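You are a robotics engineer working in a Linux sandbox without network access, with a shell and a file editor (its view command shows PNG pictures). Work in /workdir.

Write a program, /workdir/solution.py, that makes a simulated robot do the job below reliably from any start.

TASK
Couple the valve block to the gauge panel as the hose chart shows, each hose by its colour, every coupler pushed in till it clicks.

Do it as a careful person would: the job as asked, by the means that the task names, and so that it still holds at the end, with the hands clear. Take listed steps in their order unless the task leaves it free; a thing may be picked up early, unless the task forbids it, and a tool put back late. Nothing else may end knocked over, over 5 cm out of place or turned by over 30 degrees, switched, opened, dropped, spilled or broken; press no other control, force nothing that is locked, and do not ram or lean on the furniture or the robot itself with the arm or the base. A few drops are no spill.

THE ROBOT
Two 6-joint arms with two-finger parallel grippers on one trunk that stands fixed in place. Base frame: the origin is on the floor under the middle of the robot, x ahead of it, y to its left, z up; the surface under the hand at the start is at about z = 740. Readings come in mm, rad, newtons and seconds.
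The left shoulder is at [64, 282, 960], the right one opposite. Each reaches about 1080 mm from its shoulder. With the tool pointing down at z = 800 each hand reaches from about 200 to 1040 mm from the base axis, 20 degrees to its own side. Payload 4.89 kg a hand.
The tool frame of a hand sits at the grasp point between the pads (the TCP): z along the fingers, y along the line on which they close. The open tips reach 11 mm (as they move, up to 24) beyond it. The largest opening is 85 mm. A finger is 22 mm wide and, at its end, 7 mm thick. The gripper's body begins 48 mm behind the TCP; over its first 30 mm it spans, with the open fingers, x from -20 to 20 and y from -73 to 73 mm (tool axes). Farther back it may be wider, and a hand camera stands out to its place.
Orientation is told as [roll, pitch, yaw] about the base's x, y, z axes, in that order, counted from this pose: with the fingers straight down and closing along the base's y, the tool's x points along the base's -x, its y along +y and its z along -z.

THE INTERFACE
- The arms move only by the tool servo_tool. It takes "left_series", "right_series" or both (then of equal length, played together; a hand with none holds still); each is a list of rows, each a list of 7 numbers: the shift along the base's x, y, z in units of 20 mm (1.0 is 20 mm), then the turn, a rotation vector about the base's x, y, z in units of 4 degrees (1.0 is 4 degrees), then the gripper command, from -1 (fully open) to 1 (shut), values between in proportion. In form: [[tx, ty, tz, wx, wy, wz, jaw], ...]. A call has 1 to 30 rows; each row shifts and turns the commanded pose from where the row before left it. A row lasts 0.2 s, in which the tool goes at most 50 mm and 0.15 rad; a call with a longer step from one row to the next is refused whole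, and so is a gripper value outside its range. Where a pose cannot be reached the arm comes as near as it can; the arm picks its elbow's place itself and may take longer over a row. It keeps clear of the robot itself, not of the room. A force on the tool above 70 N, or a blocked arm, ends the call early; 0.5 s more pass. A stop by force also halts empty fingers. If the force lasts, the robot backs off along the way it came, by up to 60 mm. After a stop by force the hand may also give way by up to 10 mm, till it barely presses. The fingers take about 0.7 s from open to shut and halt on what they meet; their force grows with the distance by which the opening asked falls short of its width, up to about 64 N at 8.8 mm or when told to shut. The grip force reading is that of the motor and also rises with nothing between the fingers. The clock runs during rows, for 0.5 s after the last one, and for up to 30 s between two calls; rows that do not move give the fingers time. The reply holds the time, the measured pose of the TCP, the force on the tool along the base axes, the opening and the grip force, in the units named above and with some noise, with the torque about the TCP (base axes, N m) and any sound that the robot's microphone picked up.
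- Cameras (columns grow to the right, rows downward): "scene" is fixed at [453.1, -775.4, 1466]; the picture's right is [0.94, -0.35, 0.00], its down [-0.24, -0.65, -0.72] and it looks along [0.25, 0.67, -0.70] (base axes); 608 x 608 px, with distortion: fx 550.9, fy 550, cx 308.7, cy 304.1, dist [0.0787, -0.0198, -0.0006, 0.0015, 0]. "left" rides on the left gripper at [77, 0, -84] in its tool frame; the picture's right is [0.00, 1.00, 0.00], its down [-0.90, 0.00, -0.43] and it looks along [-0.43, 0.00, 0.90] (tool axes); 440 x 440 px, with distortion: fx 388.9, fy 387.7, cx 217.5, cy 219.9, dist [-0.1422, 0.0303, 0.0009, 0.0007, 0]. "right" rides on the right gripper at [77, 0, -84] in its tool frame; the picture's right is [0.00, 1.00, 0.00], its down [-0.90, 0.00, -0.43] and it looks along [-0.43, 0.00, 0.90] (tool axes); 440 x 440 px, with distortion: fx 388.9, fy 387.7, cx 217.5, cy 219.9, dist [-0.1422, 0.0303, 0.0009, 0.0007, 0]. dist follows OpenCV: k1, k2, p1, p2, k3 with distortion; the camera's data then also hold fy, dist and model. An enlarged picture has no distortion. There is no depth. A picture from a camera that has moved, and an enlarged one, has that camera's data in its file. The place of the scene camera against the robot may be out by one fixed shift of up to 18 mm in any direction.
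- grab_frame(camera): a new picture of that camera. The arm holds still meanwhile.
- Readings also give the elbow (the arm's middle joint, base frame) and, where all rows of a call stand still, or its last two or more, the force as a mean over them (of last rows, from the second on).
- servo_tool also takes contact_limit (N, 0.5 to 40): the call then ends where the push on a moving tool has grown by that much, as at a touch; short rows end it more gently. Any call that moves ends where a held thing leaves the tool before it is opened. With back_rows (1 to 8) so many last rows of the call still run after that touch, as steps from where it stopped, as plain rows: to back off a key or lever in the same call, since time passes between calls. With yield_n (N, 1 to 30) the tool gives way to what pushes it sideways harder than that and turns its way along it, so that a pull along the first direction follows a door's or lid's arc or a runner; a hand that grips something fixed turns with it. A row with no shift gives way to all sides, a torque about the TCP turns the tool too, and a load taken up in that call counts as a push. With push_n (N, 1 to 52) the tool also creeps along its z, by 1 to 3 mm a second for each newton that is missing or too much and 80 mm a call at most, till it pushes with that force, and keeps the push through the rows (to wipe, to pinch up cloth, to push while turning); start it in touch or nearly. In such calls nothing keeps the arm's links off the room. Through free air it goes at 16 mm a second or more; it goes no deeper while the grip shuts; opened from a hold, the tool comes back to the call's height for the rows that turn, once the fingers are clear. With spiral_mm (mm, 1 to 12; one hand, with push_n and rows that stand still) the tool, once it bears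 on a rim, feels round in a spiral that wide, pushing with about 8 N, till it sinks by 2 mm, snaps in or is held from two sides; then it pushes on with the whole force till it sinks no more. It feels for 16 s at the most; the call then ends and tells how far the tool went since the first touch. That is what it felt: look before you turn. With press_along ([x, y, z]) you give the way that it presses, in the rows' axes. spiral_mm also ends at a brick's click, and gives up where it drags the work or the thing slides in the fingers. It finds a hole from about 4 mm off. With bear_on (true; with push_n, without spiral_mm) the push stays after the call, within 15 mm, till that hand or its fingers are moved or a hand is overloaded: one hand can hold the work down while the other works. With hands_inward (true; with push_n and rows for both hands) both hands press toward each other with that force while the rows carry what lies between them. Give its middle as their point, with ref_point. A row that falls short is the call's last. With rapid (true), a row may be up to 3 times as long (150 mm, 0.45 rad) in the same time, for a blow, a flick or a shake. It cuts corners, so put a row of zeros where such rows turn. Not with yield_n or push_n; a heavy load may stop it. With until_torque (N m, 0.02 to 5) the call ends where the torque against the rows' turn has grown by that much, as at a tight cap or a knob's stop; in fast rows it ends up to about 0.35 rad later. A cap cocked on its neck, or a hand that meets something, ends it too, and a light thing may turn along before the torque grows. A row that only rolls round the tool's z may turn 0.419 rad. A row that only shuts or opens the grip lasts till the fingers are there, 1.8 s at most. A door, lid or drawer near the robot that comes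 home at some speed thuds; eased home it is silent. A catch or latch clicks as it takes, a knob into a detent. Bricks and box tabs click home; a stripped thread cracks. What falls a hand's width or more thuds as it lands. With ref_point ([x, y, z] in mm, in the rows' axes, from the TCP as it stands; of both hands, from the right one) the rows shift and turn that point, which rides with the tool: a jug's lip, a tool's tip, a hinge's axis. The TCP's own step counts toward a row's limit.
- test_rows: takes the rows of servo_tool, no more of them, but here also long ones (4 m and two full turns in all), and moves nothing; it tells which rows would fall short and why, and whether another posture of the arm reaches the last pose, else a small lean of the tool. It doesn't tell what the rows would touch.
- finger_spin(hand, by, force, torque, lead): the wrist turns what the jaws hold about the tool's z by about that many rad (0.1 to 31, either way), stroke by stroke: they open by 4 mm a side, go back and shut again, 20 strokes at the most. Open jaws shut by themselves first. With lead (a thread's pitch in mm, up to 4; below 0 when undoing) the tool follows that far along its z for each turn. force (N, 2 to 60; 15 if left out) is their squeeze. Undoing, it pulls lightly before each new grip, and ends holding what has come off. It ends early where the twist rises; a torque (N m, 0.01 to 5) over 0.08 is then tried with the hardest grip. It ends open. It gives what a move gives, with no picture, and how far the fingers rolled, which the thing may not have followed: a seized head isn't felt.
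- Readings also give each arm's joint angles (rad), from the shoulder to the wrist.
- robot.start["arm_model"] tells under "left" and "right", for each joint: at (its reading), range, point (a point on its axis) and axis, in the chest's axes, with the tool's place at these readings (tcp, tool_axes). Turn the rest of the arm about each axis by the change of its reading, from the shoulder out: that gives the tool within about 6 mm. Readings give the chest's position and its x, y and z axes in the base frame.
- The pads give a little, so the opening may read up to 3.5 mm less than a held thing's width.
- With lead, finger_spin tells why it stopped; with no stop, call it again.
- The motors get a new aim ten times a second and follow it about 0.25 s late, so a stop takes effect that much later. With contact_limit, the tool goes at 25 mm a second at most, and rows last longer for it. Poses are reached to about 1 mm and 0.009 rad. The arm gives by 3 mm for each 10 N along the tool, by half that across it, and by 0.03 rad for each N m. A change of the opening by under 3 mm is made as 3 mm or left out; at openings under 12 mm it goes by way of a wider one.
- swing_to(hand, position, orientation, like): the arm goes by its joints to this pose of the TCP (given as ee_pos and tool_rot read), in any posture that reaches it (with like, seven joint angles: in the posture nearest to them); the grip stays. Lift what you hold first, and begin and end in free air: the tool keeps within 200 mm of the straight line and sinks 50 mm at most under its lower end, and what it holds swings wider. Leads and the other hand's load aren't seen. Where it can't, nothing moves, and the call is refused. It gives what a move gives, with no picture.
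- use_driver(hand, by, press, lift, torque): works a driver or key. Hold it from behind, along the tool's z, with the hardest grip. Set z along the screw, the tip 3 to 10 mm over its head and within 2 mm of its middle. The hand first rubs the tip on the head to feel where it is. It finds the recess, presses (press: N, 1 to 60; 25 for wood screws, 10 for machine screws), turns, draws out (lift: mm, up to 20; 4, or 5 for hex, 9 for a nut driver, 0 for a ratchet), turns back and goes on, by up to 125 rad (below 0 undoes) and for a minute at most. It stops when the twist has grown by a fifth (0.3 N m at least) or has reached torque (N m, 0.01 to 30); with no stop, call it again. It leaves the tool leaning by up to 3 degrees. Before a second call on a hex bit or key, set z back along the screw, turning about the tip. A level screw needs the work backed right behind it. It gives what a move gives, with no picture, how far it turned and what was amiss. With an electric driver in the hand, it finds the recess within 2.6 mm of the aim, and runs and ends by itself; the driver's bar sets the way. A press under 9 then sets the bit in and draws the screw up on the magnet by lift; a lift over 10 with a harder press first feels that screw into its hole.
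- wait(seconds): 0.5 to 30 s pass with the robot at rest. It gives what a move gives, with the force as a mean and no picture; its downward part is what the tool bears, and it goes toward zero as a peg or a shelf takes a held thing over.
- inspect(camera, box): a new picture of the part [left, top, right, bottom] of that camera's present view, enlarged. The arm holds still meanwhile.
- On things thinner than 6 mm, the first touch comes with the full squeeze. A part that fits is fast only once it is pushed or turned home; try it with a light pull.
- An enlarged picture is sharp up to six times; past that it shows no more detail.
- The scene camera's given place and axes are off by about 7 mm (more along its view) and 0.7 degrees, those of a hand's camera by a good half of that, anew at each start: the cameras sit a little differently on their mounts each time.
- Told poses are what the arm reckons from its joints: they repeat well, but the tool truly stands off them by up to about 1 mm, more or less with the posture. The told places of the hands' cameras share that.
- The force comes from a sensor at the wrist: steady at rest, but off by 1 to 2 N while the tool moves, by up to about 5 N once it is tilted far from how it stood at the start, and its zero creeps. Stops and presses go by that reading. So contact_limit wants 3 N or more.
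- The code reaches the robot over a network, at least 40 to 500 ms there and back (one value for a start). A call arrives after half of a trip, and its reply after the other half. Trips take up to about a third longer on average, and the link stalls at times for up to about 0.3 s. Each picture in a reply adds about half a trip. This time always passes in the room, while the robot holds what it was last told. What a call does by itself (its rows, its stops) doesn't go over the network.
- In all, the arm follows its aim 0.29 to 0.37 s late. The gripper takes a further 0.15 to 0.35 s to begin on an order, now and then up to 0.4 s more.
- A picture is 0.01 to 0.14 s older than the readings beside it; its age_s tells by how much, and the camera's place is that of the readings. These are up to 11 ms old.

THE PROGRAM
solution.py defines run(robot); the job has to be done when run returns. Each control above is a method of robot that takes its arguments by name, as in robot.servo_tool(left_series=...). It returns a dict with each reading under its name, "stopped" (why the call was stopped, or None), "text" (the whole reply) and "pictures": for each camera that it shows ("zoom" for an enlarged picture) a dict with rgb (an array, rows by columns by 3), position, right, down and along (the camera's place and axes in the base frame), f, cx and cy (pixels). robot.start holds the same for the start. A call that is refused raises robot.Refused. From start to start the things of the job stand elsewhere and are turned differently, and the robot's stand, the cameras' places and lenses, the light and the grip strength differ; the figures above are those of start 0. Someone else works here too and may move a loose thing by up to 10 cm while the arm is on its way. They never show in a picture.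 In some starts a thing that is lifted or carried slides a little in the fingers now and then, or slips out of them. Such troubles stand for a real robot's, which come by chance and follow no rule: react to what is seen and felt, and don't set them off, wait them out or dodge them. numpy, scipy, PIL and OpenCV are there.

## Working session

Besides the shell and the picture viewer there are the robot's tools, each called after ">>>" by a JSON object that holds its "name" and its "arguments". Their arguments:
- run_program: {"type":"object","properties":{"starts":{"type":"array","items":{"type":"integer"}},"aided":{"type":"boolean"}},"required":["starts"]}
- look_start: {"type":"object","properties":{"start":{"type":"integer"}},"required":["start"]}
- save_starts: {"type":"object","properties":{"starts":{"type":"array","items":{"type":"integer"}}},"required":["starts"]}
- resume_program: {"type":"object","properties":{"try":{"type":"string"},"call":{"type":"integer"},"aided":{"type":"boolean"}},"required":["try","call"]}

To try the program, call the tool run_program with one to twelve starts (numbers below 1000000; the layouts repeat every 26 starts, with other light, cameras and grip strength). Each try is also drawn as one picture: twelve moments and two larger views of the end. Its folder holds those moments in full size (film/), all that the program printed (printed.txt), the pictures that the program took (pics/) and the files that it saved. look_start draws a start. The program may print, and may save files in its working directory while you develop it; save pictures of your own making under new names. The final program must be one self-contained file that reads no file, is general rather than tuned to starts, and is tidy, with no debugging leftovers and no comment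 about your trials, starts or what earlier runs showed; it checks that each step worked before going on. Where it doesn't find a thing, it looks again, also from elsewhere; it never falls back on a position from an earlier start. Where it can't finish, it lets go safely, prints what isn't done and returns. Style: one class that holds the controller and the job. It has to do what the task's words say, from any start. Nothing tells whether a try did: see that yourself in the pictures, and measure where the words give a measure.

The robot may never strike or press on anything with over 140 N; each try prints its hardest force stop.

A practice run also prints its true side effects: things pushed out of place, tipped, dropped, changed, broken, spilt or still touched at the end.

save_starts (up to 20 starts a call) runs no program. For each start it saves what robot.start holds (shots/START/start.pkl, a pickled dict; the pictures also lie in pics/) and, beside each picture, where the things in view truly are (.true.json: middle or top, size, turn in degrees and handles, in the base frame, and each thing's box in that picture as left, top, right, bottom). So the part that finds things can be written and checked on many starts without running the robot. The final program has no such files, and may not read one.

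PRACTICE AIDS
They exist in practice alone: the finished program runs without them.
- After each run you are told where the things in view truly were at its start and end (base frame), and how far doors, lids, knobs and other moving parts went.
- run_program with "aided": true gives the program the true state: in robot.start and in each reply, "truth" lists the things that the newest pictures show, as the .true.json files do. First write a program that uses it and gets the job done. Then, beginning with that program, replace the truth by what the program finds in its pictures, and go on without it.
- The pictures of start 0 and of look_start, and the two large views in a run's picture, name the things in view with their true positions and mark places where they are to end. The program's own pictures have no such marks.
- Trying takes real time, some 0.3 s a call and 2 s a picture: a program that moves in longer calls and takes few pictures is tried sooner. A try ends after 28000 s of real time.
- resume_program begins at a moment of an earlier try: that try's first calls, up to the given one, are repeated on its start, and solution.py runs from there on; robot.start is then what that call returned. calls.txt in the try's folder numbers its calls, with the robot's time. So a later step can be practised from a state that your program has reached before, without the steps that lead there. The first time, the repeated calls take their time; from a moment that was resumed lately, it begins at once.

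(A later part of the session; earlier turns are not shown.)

>>> {"name": "run_program", "arguments": {"starts": [180,181,182,183,184,185,186,187,188,189,190,204], "aided": false}}

```text
start 180: the program ran to its end; ended at 1191 s after 598 calls; force stops 0; side effects: none; picture: runs/041_start180/film.png
truly, at the start (base frame, mm): red test hose middle [809.0, -346.0, 743.0]; red coupler middle [665.0, -295.0, 748.0], turned -102.0 degrees; red coupler middle [656.0, -334.0, 748.0], turned -102.0 degrees; blue test hose middle [809.0, 415.0, 743.0]; blue coupler middle [656.0, 422.0, 748.0], turned -85.0 degrees; blue coupler middle [659.0, 383.0, 748.0], turned -85.0 degrees; yellow test hose middle [825.0, 270.0, 743.0]; yellow coupler middle [672.0, 273.0, 748.0], turned -84.0 degrees; yellow coupler middle [676.0, 234.0, 748.0], turned -84.0 degrees; green test hose middle [712.0, -306.0, 746.0]; green coupler middle [562.0, -307.0, 748.0], turned -85.0 degrees; green coupler middle [566.0, -347.0, 748.0], turned -85.0 degrees; black test hose middle [698.0, 300.0, 743.0]; black coupler middle [559.0, 296.0, 748.0], turned -104.0 degrees; black coupler middle [550.0, 257.0, 748.0], turned -104.0 degrees; orange test hose middle [746.0, -208.0, 743.0]
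truly, at the end (base frame, mm): red test hose middle [773.0, 163.0, 868.0]; red coupler middle [649.0, 135.0, 812.0], turned -81.0 degrees; red coupler middle [786.0, 47.0, 804.0], turned 64.0 degrees; blue test hose middle [725.0, 204.0, 838.0]; blue coupler middle [649.0, 89.0, 813.0], turned -84.0 degrees; yellow test hose middle [766.0, 61.0, 837.0]; yellow coupler middle [648.0, 43.0, 812.0], turned -95.0 degrees; yellow coupler middle [786.0, -61.0, 804.0], turned 64.0 degrees; green test hose middle [776.0, -27.0, 851.0]; green coupler middle [786.0, 101.0, 804.0], turned 137.0 degrees; black test hose middle [752.0, -6.0, 853.0]; black coupler middle [786.0, -115.0, 804.0], turned 103.0 degrees; orange test hose middle [679.0, 22.0, 834.0]; orange coupler middle [786.0, -7.0, 804.0], turned 136.0 degrees
Trouble: the left arm could not go on
All six hoses are coupled.

start 181: the program ran to its end; ended at 1369 s after 629 calls; force stops 0; side effects: none; picture: runs/041_start181/film.png
truly, at the start (base frame, mm): red test hose middle [792.0, -315.0, 743.0]; red coupler middle [643.0, -280.0, 748.0], turned -96.0 degrees; red coupler middle [639.0, -319.0, 748.0], turned -96.0 degrees; blue test hose middle [785.0, 546.0, 743.0]; blue coupler middle [646.0, 483.0, 748.0], turned -58.0 degrees; blue coupler middle [667.0, 449.0, 748.0], turned -58.0 degrees; yellow test hose middle [791.0, 217.0, 744.0]; yellow coupler middle [639.0, 209.0, 748.0], turned -83.0 degrees; yellow coupler middle [644.0, 169.0, 748.0], turned -83.0 degrees; green test hose middle [935.0, -412.0, 743.0]; green coupler middle [787.0, -373.0, 748.0], turned -97.0 degrees; green coupler middle [782.0, -413.0, 748.0], turned -97.0 degrees; black test hose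 middle [881.0, 284.0, 743.0]; black coupler middle [757.0, 365.0, 748.0], turned -126.0 degrees; black coupler middle [733.0, 333.0, 748.0], turned -126.0 degrees; orange test hose middle [804.0, -176.0, 743.0]
truly, at the end (base frame, mm): red test hose middle [789.0, 15.0, 859.0]; red coupler middle [886.0, 47.0, 804.0], turned 82.0 degrees; red coupler middle [748.0, 135.0, 812.0], turned -90.0 degrees; blue test hose middle [858.0, 50.0, 857.0]; blue coupler middle [886.0, 155.0, 804.0], turned 41.0 degrees; blue coupler middle [748.0, 89.0, 812.0], turned -93.0 degrees; yellow test hose middle [893.0, 37.0, 847.0]; yellow coupler middle [886.0, -61.0, 804.0], turned 54.0 degrees; yellow coupler middle [748.0, 43.0, 812.0], turned -95.0 degrees; green test hose middle [891.0, -13.0, 860.0]; green coupler middle [886.0, 101.0, 804.0], turned 144.0 degrees; green coupler middle [748.0, -3.0, 812.0], turned -91.0 degrees; black test hose middle [898.0, -40.0, 849.0]; black coupler middle [886.0, -115.0, 804.0], turned 104.0 degrees; black coupler middle [748.0, -49.0, 812.0], turned -91.0 degrees; orange test hose middle [788.0, -24.0, 821.0]
Trouble: the hanging end of the orange hose was not within reach
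All six hoses are coupled.

start 182: the program ran to its end; ended at 1354 s after 606 calls; force stops 0; side effects: none; picture: runs/041_start182/film.png
truly, at the start (base frame, mm): red test hose middle [862.0, -336.0, 743.0]; red coupler middle [711.0, -310.0, 748.0], turned -92.0 degrees; red coupler middle [710.0, -350.0, 748.0], turned -92.0 degrees; blue test hose middle [831.0, 292.0, 745.0]; blue coupler middle [730.0, 408.0, 748.0], turned -126.0 degrees; blue coupler middle [705.0, 377.0, 748.0], turned -132.0 degrees; yellow test hose middle [770.0, 177.0, 743.0]; yellow coupler middle [619.0, 203.0, 748.0], turned -92.0 degrees; yellow coupler middle [616.0, 163.0, 748.0], turned -92.0 degrees; green test hose middle [743.0, -470.0, 743.0]; green coupler middle [590.0, -459.0, 748.0], turned -86.0 degrees; green coupler middle [592.0, -499.0, 748.0], turned -86.0 degrees; black test hose middle [861.0, 318.0, 745.0]; black coupler middle [708.0, 322.0, 748.0], turned -86.0 degrees; black coupler middle [714.0, 284.0, 748.0], turned -90.0 degrees; orange test hose middle [740.0, -259.0, 743.0]
truly, at the end (base frame, mm): red test hose middle [759.0, -43.0, 859.0]; red coupler middle [836.0, -3.0, 804.0], turned 130.0 degrees; red coupler middle [698.0, 85.0, 812.0], turned -95.0 degrees; blue test hose middle [769.0, 156.0, 843.0]; blue coupler middle [698.0, 39.0, 812.0], turned -89.0 degrees; blue coupler middle [836.0, 105.0, 804.0], turned 34.0 degrees; yellow test hose middle [731.0, -120.0, 828.0]; yellow coupler middle [836.0, -111.0, 804.0], turned 40.0 degrees; yellow coupler middle [698.0, -7.0, 812.0], turned -96.0 degrees; green test hose middle [828.0, -41.0, 914.0]; green coupler middle [698.0, -53.0, 812.0], turned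 -90.0 degrees; green coupler middle [836.0, 51.0, 804.0], turned 73.0 degrees; black test hose middle [821.0, -60.0, 847.0]; black coupler middle [836.0, -165.0, 804.0], turned -134.0 degrees; black coupler middle [699.0, -99.0, 812.0], turned 99.0 degrees; orange test hose middle [828.0, -167.0, 837.0]
Trouble: the coupler slipped out of the fingers
All six hoses are coupled.

start 183: the program ran to its end; ended at 1393 s after 663 calls; force stops 0; side effects: none; picture: runs/041_start183/film.png
truly, at the start (base frame, mm): red test hose middle [875.0, -362.0, 745.0]; red coupler middle [714.0, -378.0, 748.0], turned -76.0 degrees; red coupler middle [741.0, -409.0, 748.0], turned -85.0 degrees; blue test hose middle [829.0, 371.0, 743.0]; blue coupler middle [676.0, 360.0, 748.0], turned -78.0 degrees; blue coupler middle [685.0, 321.0, 748.0], turned -78.0 degrees; yellow test hose middle [928.0, 140.0, 743.0]; yellow coupler middle [784.0, 186.0, 748.0], turned -106.0 degrees; yellow coupler middle [773.0, 147.0, 748.0], turned -106.0 degrees; green test hose middle [817.0, -441.0, 744.0]; green coupler middle [679.0, -478.0, 748.0], turned -61.0 degrees; green coupler middle [676.0, -521.0, 748.0], turned -65.0 degrees; black test hose middle [839.0, 226.0, 743.0]; black coupler middle [687.0, 246.0, 748.0], turned -90.0 degrees; black coupler middle [687.0, 206.0, 748.0], turned -90.0 degrees; orange test hose middle [760.0, -157.0, 771.0]
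truly, at the end (base frame, mm): red test hose middle [869.0, 62.0, 845.0]; red coupler middle [748.0, 35.0, 812.0], turned -82.0 degrees; red coupler middle [886.0, -53.0, 804.0], turned 66.0 degrees; blue test hose middle [855.0, -57.0, 848.0]; blue coupler middle [886.0, 55.0, 804.0], turned 51.0 degrees; blue coupler middle [748.0, -11.0, 812.0], turned -95.0 degrees; yellow test hose middle [875.0, -36.0, 843.0]; yellow coupler middle [748.0, -57.0, 812.0], turned 47.0 degrees; yellow coupler middle [886.0, -161.0, 804.0], turned -9.0 degrees; green test hose middle [888.0, -120.0, 836.0]; green coupler middle [886.0, 2.0, 804.0], turned 141.0 degrees; green coupler middle [748.0, -103.0, 812.0], turned -90.0 degrees; black test hose middle [796.0, -261.0, 846.0]; black coupler middle [886.0, -215.0, 804.0], turned 75.0 degrees; black coupler middle [748.0, -149.0, 812.0], turned -100.0 degrees; orange test hose middle [749.0, -126.0, 822.0]
Trouble: the hanging end of the yellow hose was not within reach
Trouble: the hanging end of the yellow hose was not within reach
All six hoses are coupled.

start 184: the program ran to its end; ended at 1345 s after 641 calls; force stops 0; side effects: none; picture: runs/041_start184/film.png
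truly, at the start (base frame, mm): red test hose middle [802.0, -351.0, 743.0]; red coupler middle [652.0, -320.0, 748.0], turned -94.0 degrees; red coupler middle [649.0, -360.0, 748.0], turned -94.0 degrees; blue test hose middle [947.0, 301.0, 743.0]; blue coupler middle [796.0, 329.0, 748.0], turned -93.0 degrees; blue coupler middle [794.0, 289.0, 748.0], turned -93.0 degrees; yellow test hose middle [796.0, 146.0, 744.0]; yellow coupler middle [664.0, 147.0, 748.0], turned -113.0 degrees; yellow coupler middle [648.0, 110.0, 748.0], turned -113.0 degrees; green test hose middle [937.0, -402.0, 743.0]; green coupler middle [791.0, -453.0, 748.0], turned -59.0 degrees; green coupler middle [811.0, -488.0, 748.0], turned -59.0 degrees; black test hose middle [805.0, 313.0, 745.0]; black coupler middle [656.0, 342.0, 748.0], turned -91.0 degrees; black coupler middle [655.0, 302.0, 748.0], turned -91.0 degrees; orange test hose middle [794.0, -261.0, 743.0]
truly, at the end (base frame, mm): red test hose middle [852.0, 112.0, 820.0]; red coupler middle [748.0, 85.0, 812.0], turned -89.0 degrees; red coupler middle [886.0, -3.0, 804.0], turned 147.0 degrees; blue test hose middle [815.0, 156.0, 846.0]; blue coupler middle [748.0, 39.0, 812.0], turned -88.0 degrees; blue coupler middle [886.0, 105.0, 804.0], turned 36.0 degrees; yellow test hose middle [827.0, -123.0, 866.0]; yellow coupler middle [749.0, -7.0, 812.0], turned 129.0 degrees; yellow coupler middle [886.0, -111.0, 804.0], turned -121.0 degrees; green test hose middle [869.0, -73.0, 878.0]; green coupler middle [886.0, 51.0, 804.0], turned 77.0 degrees; green coupler middle [748.0, -53.0, 812.0], turned -90.0 degrees; black test hose middle [791.0, -213.0, 850.0]; black coupler middle [886.0, -165.0, 804.0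], turned 51.0 degrees; black coupler middle [748.0, -99.0, 812.0], turned -95.0 degrees; orange test hose middle [865.0, -176.0, 813.0]
Trouble: the fingers met something beside the blue coupler
All six hoses are coupled.

start 185: the program ran to its end; ended at 1356 s after 597 calls; force stops 0; side effects: none; picture: runs/041_start185/film.png
truly, at the start (base frame, mm): red test hose middle [855.0, -369.0, 743.0]; red coupler middle [722.0, -294.0, 748.0], turned -112.0 degrees; red coupler middle [707.0, -331.0, 748.0], turned -112.0 degrees; blue test hose middle [849.0, 541.0, 743.0]; blue coupler middle [712.0, 474.0, 748.0], turned -56.0 degrees; blue coupler middle [734.0, 441.0, 748.0], turned -56.0 degrees; yellow test hose middle [790.0, 298.0, 743.0]; yellow coupler middle [648.0, 240.0, 748.0], turned -60.0 degrees; yellow coupler middle [668.0, 205.0, 748.0], turned -60.0 degrees; green test hose middle [793.0, -472.0, 743.0]; green coupler middle [654.0, -406.0, 748.0], turned -108.0 degrees; green coupler middle [642.0, -445.0, 748.0], turned -108.0 degrees; black test hose middle [750.0, 403.0, 743.0]; black coupler middle [597.0, 392.0, 748.0], turned -79.0 degrees; black coupler middle [605.0, 353.0, 748.0], turned -79.0 degrees; orange test hose middle [805.0, -221.0, 743.0]
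truly, at the end (base frame, mm): red test hose middle [818.0, 160.0, 837.0]; red coupler middle [836.0, 47.0, 804.0], turned 64.0 degrees; yellow test hose middle [815.0, 61.0, 836.0]; yellow coupler middle [836.0, -61.0, 804.0], turned 72.0 degrees; green test hose middle [724.0, 105.0, 834.0]; green coupler middle [836.0, 101.0, 804.0], turned 126.0 degrees; black test hose middle [746.0, -158.0, 849.0]; black coupler middle [836.0, -115.0, 804.0], turned 73.0 degrees; orange test hose middle [731.0, 20.0, 836.0]; orange coupler middle [836.0, -7.0, 804.0], turned 137.0 degrees
Trouble: the left arm could not go on
All six hoses are coupled.

start 186: the program ran to its end; ended at 1494 s after 655 calls; force stops 0; side effects: none; picture: runs/041_start186/film.png
truly, at the start (base frame, mm): red test hose middle [900.0, -294.0, 743.0]; red coupler middle [747.0, -296.0, 748.0], turned -82.0 degrees; blue test hose middle [871.0, 513.0, 743.0]; blue coupler middle [724.0, 474.0, 748.0], turned -68.0 degrees; blue coupler middle [739.0, 437.0, 748.0], turned -68.0 degrees; yellow test hose middle [795.0, 204.0, 755.0]; yellow coupler middle [648.0, 231.0, 748.0], turned -99.0 degrees; yellow coupler middle [642.0, 191.0, 748.0], turned -99.0 degrees; green test hose middle [834.0, -467.0, 743.0]; green coupler middle [692.0, -410.0, 748.0], turned -104.0 degrees; green coupler middle [682.0, -449.0, 748.0], turned -104.0 degrees; black test hose middle [907.0, 305.0, 743.0]; black coupler middle [761.0, 351.0, 748.0], turned -100.0 degrees; black coupler middle [754.0, 311.0, 748.0], turned -100.0 degrees; orange test hose middle [905.0, -183.0, 743.0]; orange coupler middle [751.0, -167.0, 748.0], turned -72.0 degrees
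truly, at the end (base frame, mm): red test hose middle [868.0, 160.0, 838.0]; red coupler middle [748.0, 135.0, 812.0], turned -86.0 degrees; red coupler middle [886.0, 47.0, 804.0], turned 63.0 degrees; blue test hose middle [852.0, 50.0, 836.0]; blue coupler middle [886.0, 155.0, 804.0], turned 44.0 degrees; blue coupler middle [748.0, 89.0, 812.0], turned -91.0 degrees; yellow test hose middle [888.0, 52.0, 846.0]; yellow coupler middle [748.0, 43.0, 812.0], turned -90.0 degrees; yellow coupler middle [886.0, -61.0, 804.0], turned 40.0 degrees; green test hose middle [773.0, 106.0, 832.0]; green coupler middle [748.0, -3.0, 812.0], turned -88.0 degrees; green coupler middle [886.0, 102.0, 804.0], turned 132.0 degrees; black test hose middle [797.0, -160.0, 844.0]; black coupler middle [886.0, -115.0, 804.0], turned 77.0 degrees; black coupler middle [748.0, -49.0, 812.0], turned -95.0 degrees; orange test hose middle [785.0, -25.0, 820.0]
Trouble: the right arm could not go on
Trouble: the hanging end of the orange hose was not within reach
All six hoses are coupled.

start 187: the program ran to its end; ended at 1656 s after 711 calls; force stops 0; side effects: none; picture: runs/041_start187/film.png
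truly, at the start (base frame, mm): red test hose middle [854.0, -459.0, 745.0]; red coupler middle [740.0, -351.0, 748.0], turned -129.0 degrees; red coupler middle [725.0, -388.0, 748.0], turned -129.0 degrees; blue test hose middle [852.0, 302.0, 747.0]; blue coupler middle [746.0, 412.0, 748.0], turned -133.0 degrees; blue coupler middle [722.0, 380.0, 748.0], turned -129.0 degrees; yellow test hose middle [796.0, 256.0, 746.0]; yellow coupler middle [652.0, 207.0, 748.0], turned -64.0 degrees; yellow coupler middle [669.0, 171.0, 748.0], turned -64.0 degrees; green test hose middle [797.0, -431.0, 744.0]; green coupler middle [645.0, -442.0, 748.0], turned -78.0 degrees; green coupler middle [652.0, -483.0, 748.0], turned -80.0 degrees; black test hose middle [812.0, 357.0, 743.0]; black coupler middle [661.0, 326.0, 748.0], turned -72.0 degrees; black coupler middle [675.0, 289.0, 748.0], turned -72.0 degrees; orange test hose middle [907.0, -298.0, 743.0]
truly, at the end (base frame, mm): red test hose middle [803.0, 112.0, 820.0]; red coupler middle [698.0, 85.0, 812.0], turned -83.0 degrees; red coupler middle [836.0, -3.0, 804.0], turned 142.0 degrees; blue test hose middle [774.0, 147.0, 811.0]; blue coupler middle [698.0, 39.0, 812.0], turned -88.0 degrees; blue coupler middle [836.0, 105.0, 804.0], turned -3.0 degrees; yellow test hose middle [839.0, -11.0, 881.0]; yellow coupler middle [836.0, -111.0, 804.0], turned 115.0 degrees; yellow coupler middle [698.0, -7.0, 812.0], turned -95.0 degrees; green test hose middle [814.0, -19.0, 934.0]; green coupler middle [836.0, 51.0, 804.0], turned -113.0 degrees; green coupler middle [698.0, -53.0, 812.0], turned 90.0 degrees; black test hose middle [744.0, -210.0, 850.0]; black coupler middle [836.0, -165.0, 804.0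], turned 76.0 degrees; black coupler middle [698.0, -99.0, 812.0], turned -94.0 degrees; orange test hose middle [828.0, -166.0, 835.0]
Trouble: the fingers met something beside the yellow coupler
Trouble: the fingers met something beside the yellow coupler
Trouble: the fingers met something beside the yellow coupler
Trouble: the fingers met something beside the yellow coupler
Trouble: the fingers met something beside the yellow coupler
Trouble: the fingers met something beside the yellow coupler
All six hoses are coupled.

start 188: the program ran to its end; ended at 1299 s after 621 calls; force stops 0; side effects: none; picture: runs/041_start188/film.png
truly, at the start (base frame, mm): red test hose middle [758.0, -296.0, 743.0]; red coupler middle [605.0, -291.0, 748.0], turned -84.0 degrees; red coupler middle [609.0, -330.0, 748.0], turned -84.0 degrees; blue test hose middle [882.0, 407.0, 744.0]; blue coupler middle [734.0, 436.0, 748.0], turned -87.0 degrees; blue coupler middle [729.0, 406.0, 748.0], turned -100.0 degrees; yellow test hose middle [813.0, 269.0, 743.0]; yellow coupler middle [661.0, 287.0, 748.0], turned -90.0 degrees; yellow coupler middle [661.0, 247.0, 748.0], turned -90.0 degrees; green test hose middle [856.0, -427.0, 743.0]; green coupler middle [706.0, -395.0, 748.0], turned -95.0 degrees; green coupler middle [703.0, -434.0, 748.0], turned -95.0 degrees; black test hose middle [747.0, 410.0, 744.0]; black coupler middle [599.0, 402.0, 748.0], turned -83.0 degrees; black coupler middle [598.0, 364.0, 748.0], turned -79.0 degrees; orange test hose middle [754.0, -185.0, 743.0]
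truly, at the end (base frame, mm): red test hose middle [747.0, 10.0, 867.0]; red coupler middle [836.0, 47.0, 804.0], turned 104.0 degrees; red coupler middle [698.0, 135.0, 812.0], turned -92.0 degrees; blue test hose middle [768.0, 206.0, 851.0]; blue coupler middle [698.0, 89.0, 812.0], turned -89.0 degrees; blue coupler middle [836.0, 155.0, 804.0], turned 20.0 degrees; yellow test hose middle [816.0, 63.0, 846.0]; yellow coupler middle [698.0, 43.0, 812.0], turned -89.0 degrees; yellow coupler middle [836.0, -61.0, 804.0], turned 67.0 degrees; green test hose middle [813.0, -25.0, 870.0]; green coupler middle [836.0, 101.0, 804.0], turned 89.0 degrees; green coupler middle [698.0, -3.0, 812.0], turned -92.0 degrees; black test hose middle [750.0, -163.0, 861.0]; black coupler middle [836.0, -115.0, 804.0], turned 71.0 degrees; black coupler middle [698.0, -49.0, 812.0], turned -95.0 degrees; orange test hose middle [830.0, -116.0, 836.0]
Trouble: the fingers met something beside the blue coupler
Trouble: the fingers met something beside the blue coupler
All six hoses are coupled.

start 189: the program ran to its end; ended at 1360 s after 627 calls; force stops 0; side effects: none; picture: runs/041_start189/film.png
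truly, at the start (base frame, mm): red test hose middle [883.0, -258.0, 743.0]; red coupler middle [734.0, -223.0, 748.0], turned -96.0 degrees; red coupler middle [730.0, -263.0, 748.0], turned -96.0 degrees; blue test hose middle [955.0, 461.0, 745.0]; blue coupler middle [793.0, 484.0, 748.0], turned -93.0 degrees; blue coupler middle [817.0, 446.0, 748.0], turned -101.0 degrees; yellow test hose middle [808.0, 276.0, 743.0]; yellow coupler middle [666.0, 328.0, 748.0], turned -109.0 degrees; yellow coupler middle [654.0, 291.0, 748.0], turned -109.0 degrees; green test hose middle [800.0, -296.0, 743.0]; green coupler middle [647.0, -284.0, 748.0], turned -58.0 degrees; green coupler middle [669.0, -318.0, 748.0], turned -58.0 degrees; black test hose middle [834.0, 407.0, 743.0]; black coupler middle [687.0, 428.0, 748.0], turned -89.0 degrees; black coupler middle [677.0, 388.0, 748.0], turned -89.0 degrees; orange test hose middle [833.0, -137.0, 743.0]
truly, at the end (base frame, mm): red test hose middle [867.0, 211.0, 835.0]; red coupler middle [886.0, 97.0, 804.0], turned 64.0 degrees; blue test hose middle [857.0, 95.0, 860.0]; blue coupler middle [886.0, 205.0, 804.0], turned 177.0 degrees; yellow test hose middle [864.0, 111.0, 835.0]; yellow coupler middle [886.0, -11.0, 804.0], turned 89.0 degrees; green test hose middle [879.0, 39.0, 840.0]; green coupler middle [886.0, 151.0, 804.0], turned 77.0 degrees; black test hose middle [793.0, -111.0, 854.0]; black coupler middle [886.0, -65.0, 804.0], turned 69.0 degrees; orange test hose middle [891.0, -57.0, 847.0]; orange coupler middle [886.0, 43.0, 804.0], turned 91.0 degrees
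Trouble: the hanging end of the blue hose was not within reach
All six hoses are coupled.

start 190: the program ran to its end; ended at 1210 s after 578 calls; force stops 0; side effects: none; picture: runs/041_start190/film.png
truly, at the start (base frame, mm): red test hose middle [747.0, -324.0, 743.0]; red coupler middle [594.0, -323.0, 748.0], turned -82.0 degrees; red coupler middle [599.0, -363.0, 748.0], turned -82.0 degrees; blue test hose middle [837.0, 495.0, 743.0]; blue coupler middle [692.0, 447.0, 748.0], turned -64.0 degrees; blue coupler middle [710.0, 411.0, 748.0], turned -64.0 degrees; yellow test hose middle [758.0, 145.0, 744.0]; yellow coupler middle [627.0, 163.0, 748.0], turned -123.0 degrees; yellow coupler middle [605.0, 130.0, 748.0], turned -122.0 degrees; green test hose middle [765.0, -453.0, 743.0]; green coupler middle [617.0, -414.0, 748.0], turned -97.0 degrees; green coupler middle [612.0, -453.0, 748.0], turned -97.0 degrees; black test hose middle [817.0, 229.0, 743.0]; black coupler middle [695.0, 317.0, 748.0], turned -123.0 degrees; black coupler middle [673.0, 284.0, 748.0], turned -123.0 degrees; orange test hose middle [842.0, -263.0, 743.0]
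truly, at the end (base frame, mm): red test hose middle [816.0, 109.0, 834.0]; red coupler middle [836.0, -3.0, 804.0], turned 73.0 degrees; blue test hose middle [795.0, 1.0, 837.0]; yellow test hose middle [848.0, -8.0, 845.0]; yellow coupler middle [836.0, -111.0, 804.0], turned 139.0 degrees; green test hose middle [842.0, -64.0, 852.0]; green coupler middle [836.0, 52.0, 804.0], turned 147.0 degrees; black test hose middle [750.0, -211.0, 857.0]; black coupler middle [836.0, -165.0, 804.0], turned 83.0 degrees; orange test hose middle [830.0, -165.0, 838.0]; orange coupler middle [836.0, -57.0, 804.0], turned 172.0 degrees; parts scale tare button middle [676.0, 790.0, 864.0], slid to -0.0 (shut 0.0, open 2.0)
truly, parts that move: parts scale tare button slides from 0 (shut) to 2 (open) mm: -0 at the start, -0 to -0 on the way, -0 at the end
All six hoses are coupled.

start 204: the program ran to its end; ended at 1420 s after 675 calls; force stops 0; side effects: none; picture: runs/041_start204/film.png
truly, at the start (base frame, mm): red test hose middle [885.0, -201.0, 745.0]; red coupler middle [733.0, -233.0, 748.0], turned -74.0 degrees; red coupler middle [754.0, -281.0, 748.0], turned -67.0 degrees; blue test hose middle [880.0, 534.0, 743.0]; blue coupler middle [729.0, 515.0, 748.0], turned -75.0 degrees; blue coupler middle [739.0, 477.0, 748.0], turned -75.0 degrees; yellow test hose middle [909.0, 298.0, 743.0]; yellow coupler middle [759.0, 321.0, 748.0], turned -96.0 degrees; yellow coupler middle [755.0, 281.0, 748.0], turned -96.0 degrees; green test hose middle [790.0, -310.0, 743.0]; green coupler middle [639.0, -344.0, 748.0], turned -58.0 degrees; green coupler middle [660.0, -377.0, 748.0], turned -54.0 degrees; black test hose middle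 [728.0, 340.0, 744.0]; black coupler middle [668.0, 291.0, 748.0], turned -128.0 degrees; black coupler middle [644.0, 260.0, 748.0], turned -128.0 degrees; orange test hose middle [857.0, -196.0, 745.0]
truly, at the end (base frame, mm): red test hose middle [871.0, 209.0, 854.0]; red coupler middle [748.0, 185.0, 812.0], turned -96.0 degrees; red coupler middle [886.0, 97.0, 804.0], turned 67.0 degrees; blue test hose middle [882.0, 118.0, 847.0]; blue coupler middle [886.0, 205.0, 804.0], turned -91.0 degrees; blue coupler middle [748.0, 139.0, 812.0], turned 12.0 degrees; yellow test hose middle [896.0, 92.0, 843.0]; yellow coupler middle [886.0, -11.0, 804.0], turned 56.0 degrees; yellow coupler middle [748.0, 93.0, 812.0], turned -90.0 degrees; green test hose middle [885.0, 33.0, 849.0]; green coupler middle [886.0, 151.0, 804.0], turned 132.0 degrees; green coupler middle [748.0, 47.0, 812.0], turned -90.0 degrees; black test hose middle [880.0, 18.0, 833.0]; black coupler middle [748.0, 1.0, 812.0], turned 144.0 degrees; black coupler middle [886.0, -65.0, 804.0], turned -96.0 degrees; orange test hose middle [889.0, -58.0, 866.0]
Trouble: the fingers met something beside the red coupler
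Trouble: the fingers met something beside the red coupler
Trouble: the fingers met something beside the red coupler
All six hoses are coupled.
```

```bash
cd /workdir && cat endv.py && python endv.py v/a.png runs/041_start18[0-3] && python endv.py v/b.png runs/041_start18[4-7] && python endv.py v/c.png runs/041_start18[89] runs/041_start190 runs/041_start204
```

```text
import sys, cv2, numpy as np, glob, os, re
# usage: endv.py out rundirs...  : the first two port-check pictures of each try
ims=[]
for d in sys.argv[2:]:
    calls=[l.split() for l in open(d+'/calls.txt') if re.match(r'\d',l)]
    n=0
    for c in reversed(calls[-18:]):
        if c[3]=='grab_frame': n+=1
    files=sorted([f for f in glob.glob(d+'/pics/*.png') if 'zoom' not in f],key=lambda f:int(os.path.basename(f).split('_')[0]))[-n:]
    for f in (files[0],files[min(2,n-1)]):
        im=cv2.imread(f)[70:330,50:390]
        im=np.clip(im*(200/np.percentile(im,97)),0,255).astype(np.uint8)
        im=cv2.resize(im,None,fx=1.45,fy=1.45,interpolation=cv2.INTER_CUBIC)
        cv2.putText(im,d[-3:]+' '+os.path.basename(f)[:-4],(4,16),0,0.55,(0,255,255),1); ims.append(im)
while len(ims)%4: ims.append(np.zeros_like(ims[0]))
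cv2.imwrite(sys.argv[1],np.vstack([np.hstack(ims[i:i+4]) for i in range(0,len(ims),4)]))
```

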